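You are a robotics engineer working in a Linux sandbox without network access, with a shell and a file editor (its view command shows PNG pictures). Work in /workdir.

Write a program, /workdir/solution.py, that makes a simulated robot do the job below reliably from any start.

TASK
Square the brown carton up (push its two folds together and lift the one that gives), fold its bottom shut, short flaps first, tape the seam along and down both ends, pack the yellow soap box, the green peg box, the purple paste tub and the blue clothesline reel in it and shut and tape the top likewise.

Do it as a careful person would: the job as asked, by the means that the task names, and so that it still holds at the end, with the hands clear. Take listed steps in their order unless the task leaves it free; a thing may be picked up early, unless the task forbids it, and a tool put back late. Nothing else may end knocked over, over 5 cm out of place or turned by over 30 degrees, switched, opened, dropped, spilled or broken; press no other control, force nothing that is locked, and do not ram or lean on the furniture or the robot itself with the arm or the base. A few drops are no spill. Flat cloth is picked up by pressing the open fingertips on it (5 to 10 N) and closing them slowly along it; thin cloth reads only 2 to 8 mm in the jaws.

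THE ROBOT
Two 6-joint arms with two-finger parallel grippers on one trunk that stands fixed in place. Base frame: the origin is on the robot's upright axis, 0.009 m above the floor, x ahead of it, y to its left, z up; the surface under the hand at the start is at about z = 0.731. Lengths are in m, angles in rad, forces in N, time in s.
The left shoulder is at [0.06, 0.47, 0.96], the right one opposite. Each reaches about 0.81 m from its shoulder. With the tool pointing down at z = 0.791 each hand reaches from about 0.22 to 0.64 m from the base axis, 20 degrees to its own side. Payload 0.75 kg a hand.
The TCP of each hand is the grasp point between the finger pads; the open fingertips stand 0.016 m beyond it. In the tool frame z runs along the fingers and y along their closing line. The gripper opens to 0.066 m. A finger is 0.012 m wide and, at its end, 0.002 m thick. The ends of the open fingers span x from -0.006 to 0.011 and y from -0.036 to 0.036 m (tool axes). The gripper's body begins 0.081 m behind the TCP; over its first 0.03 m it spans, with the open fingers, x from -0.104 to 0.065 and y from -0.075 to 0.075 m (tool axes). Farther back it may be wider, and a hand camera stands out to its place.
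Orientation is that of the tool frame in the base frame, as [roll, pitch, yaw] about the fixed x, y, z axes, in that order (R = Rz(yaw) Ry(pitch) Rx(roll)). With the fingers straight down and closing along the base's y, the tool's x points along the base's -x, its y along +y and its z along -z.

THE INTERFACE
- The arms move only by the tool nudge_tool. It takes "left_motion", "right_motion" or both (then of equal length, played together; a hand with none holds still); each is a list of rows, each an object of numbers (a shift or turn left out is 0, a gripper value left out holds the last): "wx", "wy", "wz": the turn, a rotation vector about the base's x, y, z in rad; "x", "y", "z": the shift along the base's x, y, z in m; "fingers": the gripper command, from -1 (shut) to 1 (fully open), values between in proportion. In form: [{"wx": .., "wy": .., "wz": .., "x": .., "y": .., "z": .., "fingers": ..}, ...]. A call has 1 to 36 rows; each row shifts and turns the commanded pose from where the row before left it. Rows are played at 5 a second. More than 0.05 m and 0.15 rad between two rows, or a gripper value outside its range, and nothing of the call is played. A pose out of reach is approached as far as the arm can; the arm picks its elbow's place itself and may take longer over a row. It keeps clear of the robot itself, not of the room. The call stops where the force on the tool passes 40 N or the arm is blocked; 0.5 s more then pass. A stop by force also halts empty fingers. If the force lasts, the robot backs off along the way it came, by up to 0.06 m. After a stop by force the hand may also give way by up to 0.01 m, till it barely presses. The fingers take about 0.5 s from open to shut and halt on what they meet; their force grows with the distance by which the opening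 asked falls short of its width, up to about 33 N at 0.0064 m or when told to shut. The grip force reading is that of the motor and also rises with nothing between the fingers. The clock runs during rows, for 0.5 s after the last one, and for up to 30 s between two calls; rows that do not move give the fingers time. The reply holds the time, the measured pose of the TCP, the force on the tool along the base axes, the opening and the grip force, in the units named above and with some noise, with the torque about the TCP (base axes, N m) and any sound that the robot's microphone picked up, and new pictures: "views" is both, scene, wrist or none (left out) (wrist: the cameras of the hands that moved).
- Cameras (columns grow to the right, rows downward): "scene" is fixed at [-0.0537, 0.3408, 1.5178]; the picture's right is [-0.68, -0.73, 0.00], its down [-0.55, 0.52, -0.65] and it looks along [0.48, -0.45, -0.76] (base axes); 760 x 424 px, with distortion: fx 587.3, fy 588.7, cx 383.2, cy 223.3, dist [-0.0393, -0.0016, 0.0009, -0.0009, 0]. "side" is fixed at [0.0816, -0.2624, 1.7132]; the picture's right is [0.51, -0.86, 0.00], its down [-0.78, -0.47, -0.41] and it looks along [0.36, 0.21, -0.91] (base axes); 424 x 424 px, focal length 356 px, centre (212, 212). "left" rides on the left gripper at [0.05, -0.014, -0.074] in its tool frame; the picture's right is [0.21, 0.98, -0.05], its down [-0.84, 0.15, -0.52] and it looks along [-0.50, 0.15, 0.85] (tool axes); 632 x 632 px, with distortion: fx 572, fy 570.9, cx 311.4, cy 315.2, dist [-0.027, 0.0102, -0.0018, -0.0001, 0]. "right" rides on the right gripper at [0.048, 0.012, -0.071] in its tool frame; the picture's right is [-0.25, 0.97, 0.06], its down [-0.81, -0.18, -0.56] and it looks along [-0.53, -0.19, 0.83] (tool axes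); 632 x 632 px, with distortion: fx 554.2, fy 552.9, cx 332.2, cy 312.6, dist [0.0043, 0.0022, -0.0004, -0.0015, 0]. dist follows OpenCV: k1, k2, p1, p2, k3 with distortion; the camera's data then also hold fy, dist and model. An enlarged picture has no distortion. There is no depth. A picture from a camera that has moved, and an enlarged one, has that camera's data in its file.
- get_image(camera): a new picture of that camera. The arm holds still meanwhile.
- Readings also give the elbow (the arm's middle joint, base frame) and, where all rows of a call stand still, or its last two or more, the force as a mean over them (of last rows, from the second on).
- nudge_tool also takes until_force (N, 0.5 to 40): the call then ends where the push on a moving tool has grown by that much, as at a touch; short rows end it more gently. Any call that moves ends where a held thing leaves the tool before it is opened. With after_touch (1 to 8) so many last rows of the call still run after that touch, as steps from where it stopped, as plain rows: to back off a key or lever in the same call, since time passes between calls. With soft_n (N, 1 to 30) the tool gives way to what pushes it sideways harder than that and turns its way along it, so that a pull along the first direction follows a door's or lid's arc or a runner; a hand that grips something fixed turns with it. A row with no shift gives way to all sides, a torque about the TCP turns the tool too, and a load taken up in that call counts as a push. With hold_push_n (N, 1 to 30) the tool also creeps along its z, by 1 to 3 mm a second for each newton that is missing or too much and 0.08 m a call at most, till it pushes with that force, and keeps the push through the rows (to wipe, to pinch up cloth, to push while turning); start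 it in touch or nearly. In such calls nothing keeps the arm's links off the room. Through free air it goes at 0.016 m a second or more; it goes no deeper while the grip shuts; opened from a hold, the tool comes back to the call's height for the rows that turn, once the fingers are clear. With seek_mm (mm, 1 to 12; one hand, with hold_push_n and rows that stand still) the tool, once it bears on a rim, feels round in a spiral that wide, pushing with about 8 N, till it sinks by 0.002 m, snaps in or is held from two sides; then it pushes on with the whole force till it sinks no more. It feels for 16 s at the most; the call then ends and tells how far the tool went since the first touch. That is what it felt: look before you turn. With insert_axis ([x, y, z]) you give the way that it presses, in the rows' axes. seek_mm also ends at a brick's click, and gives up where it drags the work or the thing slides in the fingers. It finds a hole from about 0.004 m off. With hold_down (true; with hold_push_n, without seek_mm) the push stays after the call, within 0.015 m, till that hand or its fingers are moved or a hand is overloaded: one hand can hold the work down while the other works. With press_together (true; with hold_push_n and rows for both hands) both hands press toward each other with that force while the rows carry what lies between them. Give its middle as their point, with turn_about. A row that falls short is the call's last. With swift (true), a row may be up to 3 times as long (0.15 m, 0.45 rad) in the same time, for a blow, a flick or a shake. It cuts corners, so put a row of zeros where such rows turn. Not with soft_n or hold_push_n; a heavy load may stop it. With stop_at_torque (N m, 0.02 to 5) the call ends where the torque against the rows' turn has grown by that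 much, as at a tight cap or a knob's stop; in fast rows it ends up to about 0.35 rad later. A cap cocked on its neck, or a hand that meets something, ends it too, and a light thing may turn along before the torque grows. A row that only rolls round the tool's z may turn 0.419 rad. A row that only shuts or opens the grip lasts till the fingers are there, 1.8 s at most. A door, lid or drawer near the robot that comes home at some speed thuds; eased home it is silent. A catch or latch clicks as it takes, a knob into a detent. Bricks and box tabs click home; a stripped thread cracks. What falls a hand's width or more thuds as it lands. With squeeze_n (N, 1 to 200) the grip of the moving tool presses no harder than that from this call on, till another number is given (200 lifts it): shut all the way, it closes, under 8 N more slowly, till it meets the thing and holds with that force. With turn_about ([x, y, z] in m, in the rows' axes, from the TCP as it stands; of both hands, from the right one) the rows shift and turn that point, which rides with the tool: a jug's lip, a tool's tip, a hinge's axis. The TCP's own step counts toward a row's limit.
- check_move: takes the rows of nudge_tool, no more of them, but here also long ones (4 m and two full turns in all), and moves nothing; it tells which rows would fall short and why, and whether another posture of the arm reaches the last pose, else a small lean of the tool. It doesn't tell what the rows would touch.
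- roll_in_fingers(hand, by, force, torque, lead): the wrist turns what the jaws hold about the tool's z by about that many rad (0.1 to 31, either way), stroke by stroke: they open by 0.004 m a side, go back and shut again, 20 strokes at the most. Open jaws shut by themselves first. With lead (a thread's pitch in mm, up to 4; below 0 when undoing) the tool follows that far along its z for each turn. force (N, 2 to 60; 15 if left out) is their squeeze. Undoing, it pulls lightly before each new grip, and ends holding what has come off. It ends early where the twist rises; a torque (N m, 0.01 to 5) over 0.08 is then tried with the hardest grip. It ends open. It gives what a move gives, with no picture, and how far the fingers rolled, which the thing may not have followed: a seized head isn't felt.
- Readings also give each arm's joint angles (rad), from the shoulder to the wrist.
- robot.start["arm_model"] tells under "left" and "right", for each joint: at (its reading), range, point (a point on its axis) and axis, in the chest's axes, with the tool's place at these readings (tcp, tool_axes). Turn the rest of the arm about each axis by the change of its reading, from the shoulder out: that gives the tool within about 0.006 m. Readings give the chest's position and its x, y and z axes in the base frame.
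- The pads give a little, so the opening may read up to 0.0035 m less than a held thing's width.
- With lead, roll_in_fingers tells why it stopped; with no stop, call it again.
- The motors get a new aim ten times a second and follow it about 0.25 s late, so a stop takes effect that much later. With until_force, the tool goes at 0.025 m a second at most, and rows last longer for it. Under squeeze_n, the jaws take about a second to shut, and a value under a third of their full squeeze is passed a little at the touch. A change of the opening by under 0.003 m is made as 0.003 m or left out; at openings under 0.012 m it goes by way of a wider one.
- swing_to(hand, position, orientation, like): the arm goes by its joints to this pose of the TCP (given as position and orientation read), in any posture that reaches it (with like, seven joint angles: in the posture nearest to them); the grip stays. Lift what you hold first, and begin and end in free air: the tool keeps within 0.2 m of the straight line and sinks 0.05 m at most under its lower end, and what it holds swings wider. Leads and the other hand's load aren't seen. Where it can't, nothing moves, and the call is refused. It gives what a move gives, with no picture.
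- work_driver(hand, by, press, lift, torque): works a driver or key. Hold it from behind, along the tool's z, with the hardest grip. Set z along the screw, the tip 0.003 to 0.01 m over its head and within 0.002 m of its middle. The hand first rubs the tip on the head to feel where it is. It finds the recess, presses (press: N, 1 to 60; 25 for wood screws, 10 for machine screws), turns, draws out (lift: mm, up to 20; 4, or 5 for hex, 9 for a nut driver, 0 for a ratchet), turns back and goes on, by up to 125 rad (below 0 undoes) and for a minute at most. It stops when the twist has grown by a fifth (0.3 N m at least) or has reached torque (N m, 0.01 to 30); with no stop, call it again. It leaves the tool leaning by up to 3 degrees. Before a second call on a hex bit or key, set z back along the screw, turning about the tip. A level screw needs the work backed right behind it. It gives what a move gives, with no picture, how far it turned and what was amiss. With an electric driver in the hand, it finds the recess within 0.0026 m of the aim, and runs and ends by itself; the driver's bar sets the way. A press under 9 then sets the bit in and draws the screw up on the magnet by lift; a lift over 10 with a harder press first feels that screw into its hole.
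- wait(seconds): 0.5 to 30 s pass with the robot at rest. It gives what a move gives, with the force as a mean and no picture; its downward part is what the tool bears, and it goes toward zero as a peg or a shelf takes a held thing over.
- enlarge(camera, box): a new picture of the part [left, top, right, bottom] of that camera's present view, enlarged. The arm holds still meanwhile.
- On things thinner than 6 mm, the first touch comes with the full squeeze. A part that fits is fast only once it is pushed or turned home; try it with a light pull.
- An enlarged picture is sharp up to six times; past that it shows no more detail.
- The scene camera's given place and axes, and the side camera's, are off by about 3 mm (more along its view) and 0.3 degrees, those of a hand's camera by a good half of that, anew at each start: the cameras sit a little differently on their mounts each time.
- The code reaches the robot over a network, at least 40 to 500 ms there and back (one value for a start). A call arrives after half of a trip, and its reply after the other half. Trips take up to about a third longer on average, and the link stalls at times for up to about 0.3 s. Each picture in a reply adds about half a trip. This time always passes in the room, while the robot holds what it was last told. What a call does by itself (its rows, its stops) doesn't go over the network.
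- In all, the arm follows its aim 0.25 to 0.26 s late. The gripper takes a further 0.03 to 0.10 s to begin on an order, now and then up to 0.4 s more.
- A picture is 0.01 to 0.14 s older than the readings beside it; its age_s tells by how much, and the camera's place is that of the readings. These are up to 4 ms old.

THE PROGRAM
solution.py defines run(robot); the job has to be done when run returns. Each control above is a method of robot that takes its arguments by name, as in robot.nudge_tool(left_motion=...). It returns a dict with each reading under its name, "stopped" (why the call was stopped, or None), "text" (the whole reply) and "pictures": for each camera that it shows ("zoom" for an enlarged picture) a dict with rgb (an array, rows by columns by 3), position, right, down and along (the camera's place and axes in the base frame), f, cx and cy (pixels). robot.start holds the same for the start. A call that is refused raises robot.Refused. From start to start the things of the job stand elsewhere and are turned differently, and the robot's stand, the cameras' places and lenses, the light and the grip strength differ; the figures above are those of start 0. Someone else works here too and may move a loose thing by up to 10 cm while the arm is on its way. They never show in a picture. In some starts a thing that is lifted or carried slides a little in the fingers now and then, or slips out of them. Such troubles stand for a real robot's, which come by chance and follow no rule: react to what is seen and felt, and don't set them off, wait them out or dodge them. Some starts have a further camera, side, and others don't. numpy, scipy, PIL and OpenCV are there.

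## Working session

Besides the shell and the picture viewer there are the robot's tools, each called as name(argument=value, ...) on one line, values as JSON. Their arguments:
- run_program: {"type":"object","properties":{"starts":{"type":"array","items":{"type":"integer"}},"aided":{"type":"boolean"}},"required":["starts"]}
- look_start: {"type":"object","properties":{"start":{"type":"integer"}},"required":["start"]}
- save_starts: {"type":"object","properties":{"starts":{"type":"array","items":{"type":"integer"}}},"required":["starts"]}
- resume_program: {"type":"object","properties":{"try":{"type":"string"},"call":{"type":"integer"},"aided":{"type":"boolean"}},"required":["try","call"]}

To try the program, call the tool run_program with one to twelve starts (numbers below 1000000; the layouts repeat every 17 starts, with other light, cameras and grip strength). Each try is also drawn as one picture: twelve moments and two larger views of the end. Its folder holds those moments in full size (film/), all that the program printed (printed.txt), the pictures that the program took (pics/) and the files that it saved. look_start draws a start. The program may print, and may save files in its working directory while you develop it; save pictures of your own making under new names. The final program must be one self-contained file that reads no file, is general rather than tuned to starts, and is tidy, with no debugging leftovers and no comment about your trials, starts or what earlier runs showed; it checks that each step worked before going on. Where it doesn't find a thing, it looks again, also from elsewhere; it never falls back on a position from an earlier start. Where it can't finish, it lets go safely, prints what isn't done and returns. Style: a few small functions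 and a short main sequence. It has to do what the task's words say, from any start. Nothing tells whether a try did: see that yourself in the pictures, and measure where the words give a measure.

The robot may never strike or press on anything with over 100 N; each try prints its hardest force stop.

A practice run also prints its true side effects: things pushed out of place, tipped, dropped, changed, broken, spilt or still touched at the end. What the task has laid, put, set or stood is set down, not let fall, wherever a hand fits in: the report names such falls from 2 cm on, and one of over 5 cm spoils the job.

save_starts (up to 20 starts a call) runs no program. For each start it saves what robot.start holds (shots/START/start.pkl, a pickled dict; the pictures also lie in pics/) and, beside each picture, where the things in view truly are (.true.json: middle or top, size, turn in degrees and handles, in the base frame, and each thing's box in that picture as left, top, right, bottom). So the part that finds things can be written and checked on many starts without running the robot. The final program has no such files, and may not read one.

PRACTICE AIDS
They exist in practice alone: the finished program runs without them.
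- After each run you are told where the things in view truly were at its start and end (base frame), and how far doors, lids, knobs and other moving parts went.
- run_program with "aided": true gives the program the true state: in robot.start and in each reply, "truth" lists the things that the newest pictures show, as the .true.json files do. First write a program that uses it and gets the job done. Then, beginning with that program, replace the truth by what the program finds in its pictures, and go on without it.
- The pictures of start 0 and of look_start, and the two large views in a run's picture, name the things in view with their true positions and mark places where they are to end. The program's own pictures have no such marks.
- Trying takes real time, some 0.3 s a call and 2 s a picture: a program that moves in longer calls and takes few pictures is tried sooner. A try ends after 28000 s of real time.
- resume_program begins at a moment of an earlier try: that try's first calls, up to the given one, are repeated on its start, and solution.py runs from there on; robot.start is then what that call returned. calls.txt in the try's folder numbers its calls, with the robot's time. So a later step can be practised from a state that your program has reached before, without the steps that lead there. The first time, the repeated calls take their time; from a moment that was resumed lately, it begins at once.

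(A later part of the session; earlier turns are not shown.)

```bash
cd /workdir; cat dev/vision.py
```

```text
from core import *

# ---------------------------------------------------------------- seeing

COLOURS = dict(grey=(0, 0), table=(-.25, -.15), brown=(.22, -.36), orange=(.5, -.8), red=(1., .05),
               yellow=(.17, -1.), green=(-.65, -.38), blue=(-.4, .5), purple=(.33, .55))
SHELF_EDGE = vec(.178, 0, .835)
FACETS = 20
CHROMAS = np.float32(list(COLOURS.values()))


def twist(values):
    """A small change of pose: a shift and a rotation vector."""
    return pose(values[:3], Rotation.from_rotvec(values[3:6]).as_matrix())


def colour_distances(chroma):
    return np.stack([np.hypot(chroma[..., 0] - red, chroma[..., 1] - blue) for red, blue in CHROMAS])


def sample(image, uv):
    """The image's values at the pixel positions uv; 0 outside it."""
    return ndimage.map_coordinates(image, [uv[..., 1], uv[..., 0]], order=1)


def covers(balls, eye, rays):
    """Which rays from the eye pass through one of the balls, or close by."""
    centres, radii = balls[0][0] - eye, balls[1]
    far = norm(centres, axis=1)
    sines = (radii + np.minimum(.08 * far, .03)) / far
    return (unit(rays) @ unit(centres[sines < .9]).T > np.sqrt(1 - sines[sines < .9] ** 2)).any(-1)


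def screened(eye, points, blocks):
    """Which points lie behind one of the blocks, as seen from the eye."""
    hit = np.zeros(points.shape[:-1], bool)
    for T, half in blocks:
        half = np.r_[half[:3 - len(half)], half]
        start, way = (eye - T[:3, 3]) @ T[:3, :3], (points - eye) @ T[:3, :3] + 1e-9
        enter, leave = np.sort([(-half - start) / way, (half - start) / way], 0)
        hit |= enter.max(-1, initial=0) < leave.min(-1, initial=.99)
    return hit


class View:
    """A picture, freed of distortion and colour cast, as the logarithms of red and of blue over green."""

    def __init__(self, camera, picture):
        self.camera = camera
        self.T = pose(picture['position'], np.transpose([picture[axis] for axis in ('right', 'down', 'along')]))
        self.focal, self.centre = vec(picture['f'], picture.get('fy', picture['f'])), vec(picture['cx'], picture['cy']) - .5
        lens = np.vstack([np.c_[np.diag(self.focal), self.centre], Z])
        self.rgb = cv2.undistort(np.asarray(picture['rgb']), lens, vec(*picture.get('dist', [0] * 5)))
        light = np.log(cv2.GaussianBlur(self.rgb.astype(np.float32), (0, 0), 1) + 4)
        self.chroma = light[..., ::2] - light[..., 1:2]
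        for _ in range(4):
            some = self.chroma[::6, ::6]
            nearest = colour_distances(some).argmin(0)
            casts = [np.median(some[nearest == i], 0) - CHROMAS[i] for i in range(3) if np.mean(nearest == i) > .02]
            self.chroma -= np.mean(casts or [0], 0).astype(np.float32)
        self.hidden, self.blocks = np.zeros(light.shape[:2], bool), {}

    def project(self, points, T=None):
        T = self.T if T is None else T
        local = (points - T[:3, 3]) @ T[:3, :3]
        return local[..., :2] / np.maximum(local[..., 2:], .005) * self.focal + self.centre

    def hide(self, arms):
        """Marks where the arms' balls and the robot's shelf lie in the picture."""
        rows, columns = np.mgrid[4:self.hidden.shape[0]:8, 4:self.hidden.shape[1]:8]
        rays = np.dstack([(np.dstack([columns, rows]) - self.centre) / self.focal, np.ones(rows.shape)]) @ self.T[:3, :3].T
        x, _, z = self.T[:3, 3] - SHELF_EDGE - .008
        covered = [rays @ (-z, 0, x) > 0] + [covers(balls, self.T[:3, 3], rays) for balls in arms]
        self.hidden = cv2.resize(np.uint8(np.any(covered[int(x > 0):], 0)), self.hidden.shape[::-1]) > 0

    def hulls(self, solids):
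        """The area that the convex solids cover, and the corners that bound each, counted through all solids."""
        mask, hulls, first = np.zeros(self.hidden.shape, np.uint8), [], 0
        for solid in solids:
            depth = (solid - self.T[:3, 3]) @ self.T[:3, 2] - .015
            cuts = [(a * db - b * da) / (db - da) for (a, da), (b, db) in
                    product(zip(solid[depth > 0], depth[depth > 0]), zip(solid[depth <= 0], depth[depth <= 0]))]
            if depth.max() > 0:
                uv = self.project(np.vstack([solid[depth > 0], *cuts])).astype(np.float32)
                hull = cv2.convexHull(uv, returnPoints=False)[:, 0]
                cv2.fillConvexPoly(mask, np.int32(uv[hull] * 8), 1, shift=3)
                hulls += [] if cuts else [first + hull]
            first += len(solid)
        return mask, hulls

    def evidence(self, colours, rivals=()):
        """For each pixel: 1 if it has one of the colours, -1 if not, 0 on the robot and on rivals of like colour."""
        distances = colour_distances(self.chroma)
        wanted = np.isin(list(COLOURS), colours.split())
        evidence = np.clip((distances[~wanted].min(0) - distances[wanted].min(0)) / .1, -1, 1)
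        evidence[self.hidden & (distances.argmin(0) == 0)] = 0
        evidence[(cv2.dilate(self.hulls(rivals)[0], np.ones((7, 7))) > 0) & (evidence > 0)] = 0
        return evidence


class Outline:
    """Points along the outline of convex solids in a view, with their outward normals."""

    def __init__(self, view, solids, screens=(), spacing=7):
        mask, hulls = view.hulls(solids)
        corners = view.project(np.concatenate(solids))
        ends = np.concatenate([np.c_[hull, np.roll(hull, -1)] for hull in hulls] + [np.zeros((0, 2), int)])
        along = corners[ends[:, 1]] - corners[ends[:, 0]]
        lengths = np.r_[0, np.cumsum(norm(along, axis=1))]
        at = np.interp(np.arange(1, lengths[-1], spacing), lengths, np.arange(len(lengths)))
        self.ends, self.share = ends[at.astype(int)], at[:, None] % 1
        normals = unit(along[at.astype(int)] @ [[0, -1], [1, 0]])
        uv = view.project(self.points(solids))
        keep = sample(1. - mask, uv + 3 * normals) * sample(1. - mask, uv + 7 * normals) > .9
        keep &= ~screened(view.T[:3, 3], self.points(solids), screens)
        self.ends, self.share, self.uv, self.normals = self.ends[keep], self.share[keep], uv[keep], normals[keep]
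        self.scale = view.focal[0] / ((self.points(solids) - view.T[:3, 3]) @ view.T[:3, 2])
        self.slack = np.hypot(.001 * self.scale, .003 * view.focal[0])

    def points(self, solids):
        corners = np.concatenate(solids)
        return corners[self.ends[:, 0]] * (1 - self.share) + corners[self.ends[:, 1]] * self.share

    def match(self, evidence, reach):
        """Finds, up to `reach` metres across the outline, where the evidence drops."""
        pixels = np.clip(reach * self.scale, 2 * self.slack + 1, 90)[:, None]
        steps = np.arange(-int(pixels.max(initial=0)) - 5, int(pixels.max(initial=0)) + 6)
        across = sample(evidence, self.uv[:, None] + steps[:, None] * self.normals[:, None])
        smooth = ndimage.uniform_filter1d(across, 3)
        drop = np.minimum(smooth[:, 2:-8], -smooth[:, 8:-2]) - .2 * np.abs(across[:, 5:-5])
        drop = np.where(np.abs(steps[5:-5]) <= pixels, drop - .3 * np.abs(steps[5:-5]) / pixels, -1)
        best = np.arange(len(drop)), drop.argmax(1) + 5
        self.found = drop.max(1) > .25
        self.shift = steps[best[1]] + 2.5 * ndimage.uniform_filter1d(across, 5)[best]
        middle = len(steps) // 2
        self.wrong = ~self.found & ((smooth[:, middle - 4] < -.5) | (smooth[:, middle + 4] > .5))

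    def misses(self, uv):
        return (((uv - self.uv) * self.normals).sum(1) - self.shift)[self.found]


class Thing:
    """A thing's pose, the numbers of its form, and its shape: for each set of colours, convex solids."""

    def __init__(self, name, shape, T, form=(), rivals=()):
        self.name, self.shape, self.T, self.form, self.rivals = name, shape, T, vec(*form), rivals
        self.hand = self.grip = self.home = self.backdrop = None

    def layers(self, change=None):
        T, form = (self.T, self.form) if change is None else self.changed(change)
        return {colours: [place(T, solid) for solid in solids] for colours, solids in self.shape(*form).items()}

    def changed(self, change):
        """The pose and form after a change, whose axes are those of the hand that holds the thing, else the base's."""
        frame = self.T @ self.grip if self.hand else pose(self.T[:3, 3])
        return frame @ twist(change) @ inv(frame) @ self.T, self.form + change[6:6 + len(self.form)]

    def solids(self):
        return sum(self.layers().values(), [])

    def corners(self):
        return np.concatenate(self.solids())

    def blocks(self, whole=True):
        """One block round the whole thing, or one round each of its solids."""
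        solids = list(self.shape(*self.form).values())[-1]
        for solid in [np.vstack(solids)] if whole else solids:
            T, half = block(self.T, solid.min(0), solid.max(0))
            yield T, half[1:] if len(solid) == 2 * FACETS else half

    def outline(self, view, solids):
        """The outline of solids of this thing, as far as neither other things nor its own parts hide it."""
        screens = [screen for name, blocks in view.blocks.items() if name != self.name for screen in blocks]
        return Outline(view, solids, screens + [(self.T @ T, half) for T, half in SCREENS.get(self.name, ())])

    def clues(self, views):
        rivals = [solid for rival in self.rivals for solid in rival.solids()]
        clues = [(view, colours, view.evidence(colours, rivals)) for view in views for colours in self.layers()]
        for view, colours, evidence in clues[1::2] if self.backdrop else ():  # in a glare the tape looks brown
            glare = view.evidence(colours + ' brown', [solid for thing in self.backdrop for solid in thing.solids()])
            evidence[glare > 0] = glare[glare > 0]
        for view, _, evidence in clues if self.name in GOODS else ():
            lettering = int(.005 * view.focal[0] / norm(self.T[:3, 3] - view.T[:3, 3])) * 2 + 1
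            evidence[:] = cv2.morphologyEx(evidence, cv2.MORPH_CLOSE, np.ones((lettering, lettering)))
        return clues

    def search(self, views, radius, turns, margin=.012):
        """Shifts and turns the thing on the table to where its outline best parts its colours from the others."""
        steps = np.arange(-radius, radius + 1e-6, margin)
        shifts = np.array([(x, y, 0) for x in steps for y in steps])
        clues, options = self.clues(views), []
        for turn in np.radians(turns):
            layers, score = self.layers(np.r_[0, 0, 0, 0, 0, turn, 0 * self.form]), -.1 * norm(shifts, axis=1)
            for view, colours, evidence in clues:
                line = Outline(view, layers[colours], spacing=4)
                few = slice(None, None, len(line.uv) // 50 + 1)
                points = shifts[:, None] + line.points(layers[colours])[few]
                out = margin * line.normals[few] @ view.T[:3, :2].T
                inner, outer = (sample(evidence, view.project(points + s * out)) for s in (-1, 1))
                score = score + (2 * inner - outer).sum(1) / max(len(out), 25)
            options.append((score.max(), *shifts[score.argmax()], 0, 0, turn))
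        self.T = self.changed(np.r_[max(options)[1:], 0 * self.form])[0]

    def fit(self, views, spread, reach=.02, cameras=None):
        """Fits the outline to the views; gives the share of it that is confirmed.

        `spread` tells how uncertain the shift, the turn and each number of the form are. Any further entries belong to
        the function `cameras`, which puts the views where such numbers say.
        """
        own = 6 + len(self.form)
        spread = np.r_[spread, np.zeros(max(0, own - len(spread)))]
        scales, clues = np.diag(spread)[spread > 0], self.clues(views)
        x = np.zeros(len(scales))

        def arrange(x):
            if cameras:
                cameras((x @ scales)[own:])
            return self.layers(x @ scales)

        def residuals(x):
            layers = arrange(x)
            return np.concatenate([line.misses(view.project(line.points(layers[colours])))
                                   for line, (view, colours, _) in zip(lines, clues)])

        for span in np.r_[np.geomspace(reach, .004, 6), .003, .003]:
            layers = arrange(x)
            lines = [self.outline(view, layers[colours]) for view, colours, _ in clues]
            for line, clue in zip(lines, clues):
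                line.slack[:] = 1 if cameras and not self.hand else line.slack
                line.match(clue[2], span)
            misses, step = residuals(x), 0 * x
            slopes = np.transpose([(residuals(x + d) - misses) / 1e-4 for d in 1e-4 * np.eye(len(x))])
            slack, scale = np.hstack([(line.slack[line.found], line.scale[line.found]) for line in lines])
            for tolerance in np.outer((3, 2, 1, 1, 1), np.maximum(span * scale / 4, slack)):
                weighted = slopes.T / (4 * slack * (1 + ((misses + slopes @ step) / tolerance) ** 2)) ** 2
                step = -np.linalg.solve(weighted @ slopes + np.eye(len(x)), weighted @ misses + x)
            x = x + step
        arrange(x)
        self.T, self.form = self.changed(x @ scales)
        found, wrong = (sum(getattr(line, kind).sum() for line in lines) for kind in ('found', 'wrong'))
        return found / (found + wrong + 5)


# ---------------------------------------------------------------- the things' shapes

def cuboid(low, high):
    return np.array(list(product(*zip(low, high))), float)


def cylinder(x, y, radius, low, high):
    angles = np.arange(FACETS) * 2 * np.pi / FACETS
    return np.array([(x + radius * np.cos(a), y + radius * np.sin(a), z) for a in angles for z in (low, high)])


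def carton_shape(shear, *flaps):
    """The origin is amid the upper opening, y runs along the seam. The flaps' angles go far, left, near, right."""
    solids = []
    for i, angle in enumerate(flaps[:4]):
        short = i % 2
        middle = rot(Z, 90 * i + shear * (1 - short)) @ vec((.085, .12)[short], 0, -.0505)
        wall = pose(middle, rot(Z, 90 * i + shear * short)) @ pose(.002 * X)
        half, high = ((.12, .0505), (.085, .0465))[short]
        solids.append(place(wall, cuboid((-.002, -half - .001, -high), (.002, half + .001, high))))
        flap = cuboid((-.002, .003 - half, 0), (.002, half - .003, .086))
        solids.append(place(wall @ pose(high * Z, rot(Y, -angle)), flap))
        solids.append(place(wall @ pose(-high * Z, rot(Y, 180 + flaps[4])), flap))
    return {'brown orange': solids}


def gun_shape():
    """The origin is amid the handle, x runs toward the roller, and z is up as the gun lies."""
    handle = np.vstack([cuboid((-x, -y, -z), (.069, y, z)) for x, y, z in (.056, .008, .011) + .004 * np.eye(3)])
    strip = np.array([(x, y, z) for x, y in ((.172, .052), (.224, -.04)) for z in (-.024, .024)])
    tape = [cylinder(.125, .025, .0545, -.024, .024), strip, cylinder(*ROLLER[:2], .0125, -.024, .024)]
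    return {'red': [handle, *(cylinder(.125, .025, .0365, z, z + .001) for z in (-.025, .024))], 'red orange yellow': [handle] + tape}
< truncated lines 276-279 >
...ength / 2, width / 2, .012))]}


def leaflet_shape():
    return {'grey brown orange': [np.array([(x, y, z) for x, z in ((0, 0), (.145, .265), (.193, 0)) for y in (-.21, .21)])]}


def box_shape(colour, length, width, height):
    return {colour: [cuboid((-length / 2, -width / 2, 0), (length / 2, width / 2, height))]}


def round_shape(colour, width, height):
    return {colour: [cylinder(0, 0, width / 2, 0, height)]}


GOODS = {'soap box': (partial(box_shape, 'yellow'), (.09, .05, .034)),
         'peg box': (partial(box_shape, 'green'), (.1, .052, .038)),
         'clothesline reel': (partial(round_shape, 'blue'), (.054, .037)),
         'paste tub': (partial(round_shape, 'purple'), (.05, .038))}
SCREENS = {'gun': [block(pose(), low, high) for low, high in (((.068, -.04, -.03), (.16, .025, -.026)),
                                                              ((.16, -.048, -.03), (.25, -.005, -.026)),
                                                              ((.088, -.012, -.022), (.162, .062, .022)))]}
ROLLER = vec(.2345, -.0335, 0)
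ON_TABLE = (.02, .02, .001, 0, 0, .1)
IN_HAND = (.005, .002, .005, .1, .15, .12)
OF_HAND = (.005, .005, .005, .03, .03, .03)
SURE = .5


class Bench(Motion):
    """The robot with its cameras and with what it knows of the things on the table."""

    def __init__(self, robot):
        super().__init__(robot)
        self.first = {camera: View(camera, picture) for camera, picture in robot.start['pictures'].items()}
        self.fixed = [camera for camera in self.first if camera not in HANDS]
        self.mounts = {hand: inv(self.reading(hand)) @ self.first[hand].T for hand in HANDS}
        self.errors = {camera: np.zeros(6) for camera in self.first}
        self.things, self.walls, self.table, self.edge = {}, [], None, None
        for view in self.first.values():
            self.register(view)

    def register(self, view):
        view.given = self.joints(view.camera) - self.arms[view.camera].offset if view.camera in HANDS else view.T
        self.locate(view)
        view.hide([arm.balls(self.joints(hand), self.width(hand)) for hand, arm in self.arms.items()])
        view.blocks = self.screens()
        return view

    def screens(self):
        """The blocks of each thing that may hide another."""
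        return {name: list(thing.blocks(False)) for name, thing in self.things.items() if name not in ('board', 'leaflet')}

    def locate(self, view):
        """Puts a view's camera where it truly was, as far as the robot's errors are known."""
        error = twist(self.errors[view.camera])
        if view.camera in HANDS:
            arm = self.arms[view.camera]
            view.T = arm.tool(view.given + arm.offset) @ self.mounts[view.camera] @ error
        else:
            view.T = pose(view.given[:3, 3]) @ error @ pose(R=view.given[:3, :3])

    def view(self, camera, thing=None):
        """A new picture; that of a fixed camera is enlarged round the thing."""
        if thing and camera in self.fixed:
            uv = self.first[camera].project(thing.corners())
            margin = 50 if thing.hand else 20
            box = np.clip([uv.min(0) - margin, uv.max(0) + margin], 0, self.first[camera].hidden.shape[::-1]).astype(int)
            if np.ptp(box, axis=0).min() > 30:
                picture = self.call('enlarge', camera=camera, box=box.ravel().tolist())['pictures']['zoom']
                return self.register(View(camera, picture))
        return self.register(View(camera, self.call('get_image', camera=camera)['pictures'][camera]))

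    def views(self, thing, enlarged=True):
        """New pictures from the fixed cameras and from the hands' cameras that face the thing."""
        for held in filter(lambda t: t.hand, self.things.values()):
            held.T = self.measured(held.hand) @ inv(held.grip)
        hands = [hand for hand in HANDS if hand == thing.hand
                 or np.mean(unit(place(inv(self.measured(hand) @ self.mounts[hand]), thing.corners()))[:, 2] > .85) > .2]
        return [self.view(camera, enlarged and thing) for camera in self.fixed + hands]

    def room(self, *but):
        """The obstacles: the table, the wall, the robot's shelf and the things not held; what is named may be touched."""
        blocks = [block(np.eye(4), (0, -1.2, .5), (1.5, 1.2, self.table - .01 * ('table' in but))),
                  block(pose(SHELF_EDGE), (-.5, -.6, -.06), (0, .6, 0))]
        for name, thing in self.things.items():
            if name == 'leaflet':
                blocks.append(block(thing.T @ pose(R=rot(Y, 28.7)), (0, -.21, 0), (.03, .21, .3)))
            elif name not in but and not thing.hand:
                blocks += thing.blocks(name != 'gun')
        return blocks + self.walls

    def map_table(self, views):
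        """Finds the table's edge from its colour and from the things on it; its right end touches a wall."""
        grid = np.insert(np.dstack(np.mgrid[.1:1.1:.01, -1.2:.6:.01]), 2, self.table, 2)
        bare = sum(sample(view.evidence('table'), view.project(grid)) for view in views) > 0
        points = [grid[ndimage.binary_opening(bare, iterations=3)]] + [thing.corners() for thing in self.things.values()]
        self.edge = cv2.convexHull(np.float32(np.vstack(points)[:, :2]))
        corners, ahead = cv2.approxPolyDP(self.edge, .015, True)[:, 0], self.things['leaflet'].T[:2, 0]
        start, (x, y) = max(zip(corners, np.roll(corners, -1, 0) - corners), key=lambda side: side[1] @ ahead - .8 * norm(side[1]))
        self.walls = [block(pose((*start, 0), turn_about(Z, np.arctan2(y, x))), (-.6, -.3, 0), (1, 0, 2))]

    def crowding(self, thing, enough, overhang=0):
        """The cost of a thing's standing over the table's edge or near to something else."""
        corners = thing.corners()
        points = np.vstack([corners + s / 4 * (np.roll(corners, n, 0) - corners) for s, n in product(range(4), (1, 2))])
        inside = min(cv2.pointPolygonTest(self.edge, corner[:2], True) for corner in corners)
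        return 300 * (max(0, -inside - overhang) + max(0, enough - block_distance(points, self.room(thing.name)[1:]).min()))

    def best_place(self, thing, places, costs):
        """Of (cost, pose) pairs, the pose of the thing at which the sum of what `costs` yields is least."""
        now, best = thing.T, (np.inf, None)
        for total, thing.T in sorted(places, key=lambda p: p[0]):
            terms = costs(thing.T)
            while total < best[0] and (term := next(terms, None)) is not None:
                total += term
            best = min(best, (total, thing.T), key=lambda b: b[0])
        if best[1] is not None: thing.T = best[1]; print('   place', thing.name[:6], (thing.T[:2, 3] * 1e3).round(), round(np.degrees(np.arctan2(thing.T[1, 0], thing.T[0, 0]))), round(best[0], 1), np.round(list(costs(thing.T)), 1))  # dev
        thing.T = now
        if best[1] is None:
            raise Failed(f'there is no place for the {thing.name}')
        return best[1]

    def rate(self, hand, candidates, opening, but=('carton',), enough=.01):
        """The cost of the best of the strokes."""
        return self.choose(hand, candidates, self.room(*but), opening, None, enough)[0]

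    def go(self, hand, candidates, opening=None, but=('carton',), enough=.01, other=None):
        """Takes a hand to the start of the best stroke, which may touch the things named in `but`; gives the stroke."""
        _, stroke, path = self.choose(hand, candidates, self.room(*but), opening, other, enough)
        if path is None:
            raise Failed(f'the {hand} hand cannot reach its work')
        idle = self.arms[HANDS[hand == 'left']]
        if not (idle.mass or idle.push.any()) and apart(self.arms[hand].balls(path), self.other(hand)).min() < .015:
            import traceback; print('   park', idle.name, round(1e3 * apart(self.arms[hand].balls(path), self.other(hand)).min()), *[f.name for f in traceback.extract_stack()[-4:-2]])  # dev
            self.park(idle.name)
        if opening not in (None, self.arms[hand].opening):
            self.grip({hand: opening})
        self.travel(hand, path[0], self.room())
        return stroke

    def park(self, hand):
        """Takes a hand out of the way, to its own side."""
        side = self.arms[hand].side
        places = [(0, [pose((x, .42 * side, 1.05), aim(-20 * side, 70))]) for x in (.3, .36)]
        self.travel(hand, self.choose(hand, places, self.room())[2][0], self.room())

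    def onward(self, hand, candidates):
        """The best of the strokes on the carton that the hand can go straight on to."""
        stroke = self.choose(hand, candidates, self.room('carton'), enough=.01, from_here=True)[1]
        if stroke is None:
            raise Failed(f'the {hand} hand cannot reach its work')
        return stroke

    def approach(self, hand, thing, strokes, opening):
        """Goes to the start of one of the strokes() on a thing, and again if the thing is then seen elsewhere."""
        for _ in range(4):
            stroke, before = self.go(hand, strokes(), opening, (thing.name,), .003), thing.T
            try:
                if self.look(thing) < .01:
                    return list(thing.T @ inv(before) @ stroke)
            except Failed:
                self.find(hand, thing, .14, range(-45, 46, 9))
        raise Failed(f'the {thing.name} does not stay in its place')

    def watch(self, hand, thing, turn=0, roll=0, down=50, distance=.4):
        """Takes a hand to where its camera sees the thing and where it hides little of it from the fixed cameras."""
        arm, corners, candidates = self.arms[hand], thing.corners(), []
        x, y, _ = corners.mean(0) - arm.shoulder
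        screens = [screen for name, blocks in self.screens().items() if name != thing.name for screen in blocks]
        for more_turn, more_down, nearer in product((0, -20, 20, -40, 40), (0, -15, 15, -30), (0, .08, -.08)):
            R = aim(np.degrees(np.arctan2(y, x)) + turn + more_turn, down + more_down, roll + 90)
            T = pose(corners.mean(0), R) @ pose((nearer - distance) * Z, rot(X, -2)) @ inv(self.mounts[hand])
            q = arm.postures(T)[0]
            if not np.isnan(q).any():
                eyes = [self.first[camera].T[:3, 3] for camera in self.fixed]
                hidden = np.mean([covers(arm.balls(q), eye, corners - eye) for eye in eyes])
                hidden += screened(place(T, self.mounts[hand][:3, 3]), corners, screens).mean()
                candidates.append((abs(more_turn) / 40 + abs(more_down) / 40 + abs(nearer) * 5 + 4 * hidden, [T]))
        self.go(hand, candidates, .066, (), .04, self.other(hand))

    def calibrate(self, views):
        """Finds the joints' offsets and the cameras' true places from views of the flat carton."""
        def cameras(values):
            values = values.reshape(-1, 6)
            self.errors = dict(zip(self.errors, values[2:]))
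            for arm, offset in zip(self.arms.values(), values):
                arm.q, arm.offset = arm.q + offset - arm.offset, offset
            for view in [*views, *self.first.values()]:
                self.locate(view)

        spread = [(.01, .01, .006, 0, 0, .03) + (0,) * 6] + 2 * [(.01, .01, .01, .025, .025, .025)]
        spread += [np.repeat((.0017, .003) if camera in HANDS else (.004, .005), 3) for camera in self.errors]
        return self.things['carton'].fit(views, np.concatenate(spread), .06, cameras)

    def discover(self, thing, views, radius, turns, forms=()):
        """Searches the views for a thing on the table; gives the share of its outline that is confirmed."""
        thing.search(views, radius, turns, np.clip(np.ptp(thing.corners(), axis=0).max() / 25, .008, .015))
        self.things[thing.name] = thing
        return thing.fit(views, ON_TABLE + forms)

    def find(self, hand, thing, radius, turns, forms=()):
        """Looks for a thing from one place after another."""
        centre, form = thing.T, thing.form
        for turn, down in ((0, 65), (40, 50), (-40, 50)):
            thing.T, thing.form = centre, form
            self.watch(hand, thing, turn, down=down)
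            if self.discover(thing, self.views(thing, False), radius, turns, forms) > SURE:
                return
        raise Failed(f'the {thing.name} is not to be seen')

    def look(self, thing, forms=(), spread=ON_TABLE):
        """Sees anew where a thing is, also if it has been moved; gives how far it is from where it was expected."""
        before = thing.T, thing.form
        expected = thing.corners()
        if thing.fit(self.views(thing), spread + forms, .03) < SURE:
            thing.T, thing.form = before
            if self.discover(thing, self.views(thing, False), .12, range(-30, 31, 10), forms) < SURE:
                thing.T, thing.form = before
                raise Failed(f'the {thing.name} is not as expected')
        return norm(thing.corners() - expected, axis=1).mean()

    def carry(self, hand, thing, mass, mass_at=NONE):
        """Makes the thing that a hand has shut on that hand's load."""
        thing.hand, thing.grip = hand, inv(thing.T) @ self.measured(hand)
        self.arms[hand].mass, self.arms[hand].mass_at = mass, place(inv(thing.grip), mass_at)

    def check_grip(self, thing, push_at=NONE, guesses=()):
        """Sees how a thing lies in the fingers; gives the tool's pose in its frame, less the arm's present error."""
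        def cameras(values):
            errors.append(tool @ twist(values) @ inv(tool))
            for view in filter(lambda v: v.camera != arm.name, views):
                self.locate(view)
                view.T = inv(errors[-1]) @ view.T

        def fitted(grip):
            thing.T, thing.grip = tool @ inv(grip), grip
            return thing.fit(views, np.r_[IN_HAND, 0 * thing.form, OF_HAND], .03, cameras), thing.T, errors[-1]

        arm, errors = self.arms[thing.hand], []
        if self.width(thing.hand) < .012:
            raise Failed(f'the {thing.name} is not in the hand')
        views, tool = self.views(thing), self.measured(thing.hand)
        _, thing.T, error = max(map(fitted, (thing.grip, *guesses)), key=lambda seen: seen[0])
        thing.grip, corners = inv(thing.T) @ tool, thing.corners()
        plates = [place(thing.T @ T, cuboid(-half, half)) for T, half in SCREENS.get(thing.name, ())]
        arm.load = np.insert(place(inv(tool), np.vstack([corners[::len(corners) // 50 * 2 + 1], *plates])), 3, .003, 1)
        arm.push_at, thing.T = place(inv(thing.grip), push_at), error @ thing.T
        return inv(thing.T) @ tool

    def release(self, thing, opening, height):
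        """Lets go of a thing, which comes to stand at the given height."""
        arm = self.arms[thing.hand]
        thing.T, thing.hand = level(arm.tool() @ inv(thing.grip), height), None
        arm.load, arm.mass, arm.push, arm.push_at = np.zeros((0, 4)), 0., NONE, .016 * Z
        self.grip({arm.name: min(opening, .066)}, squeeze_n=200)
```

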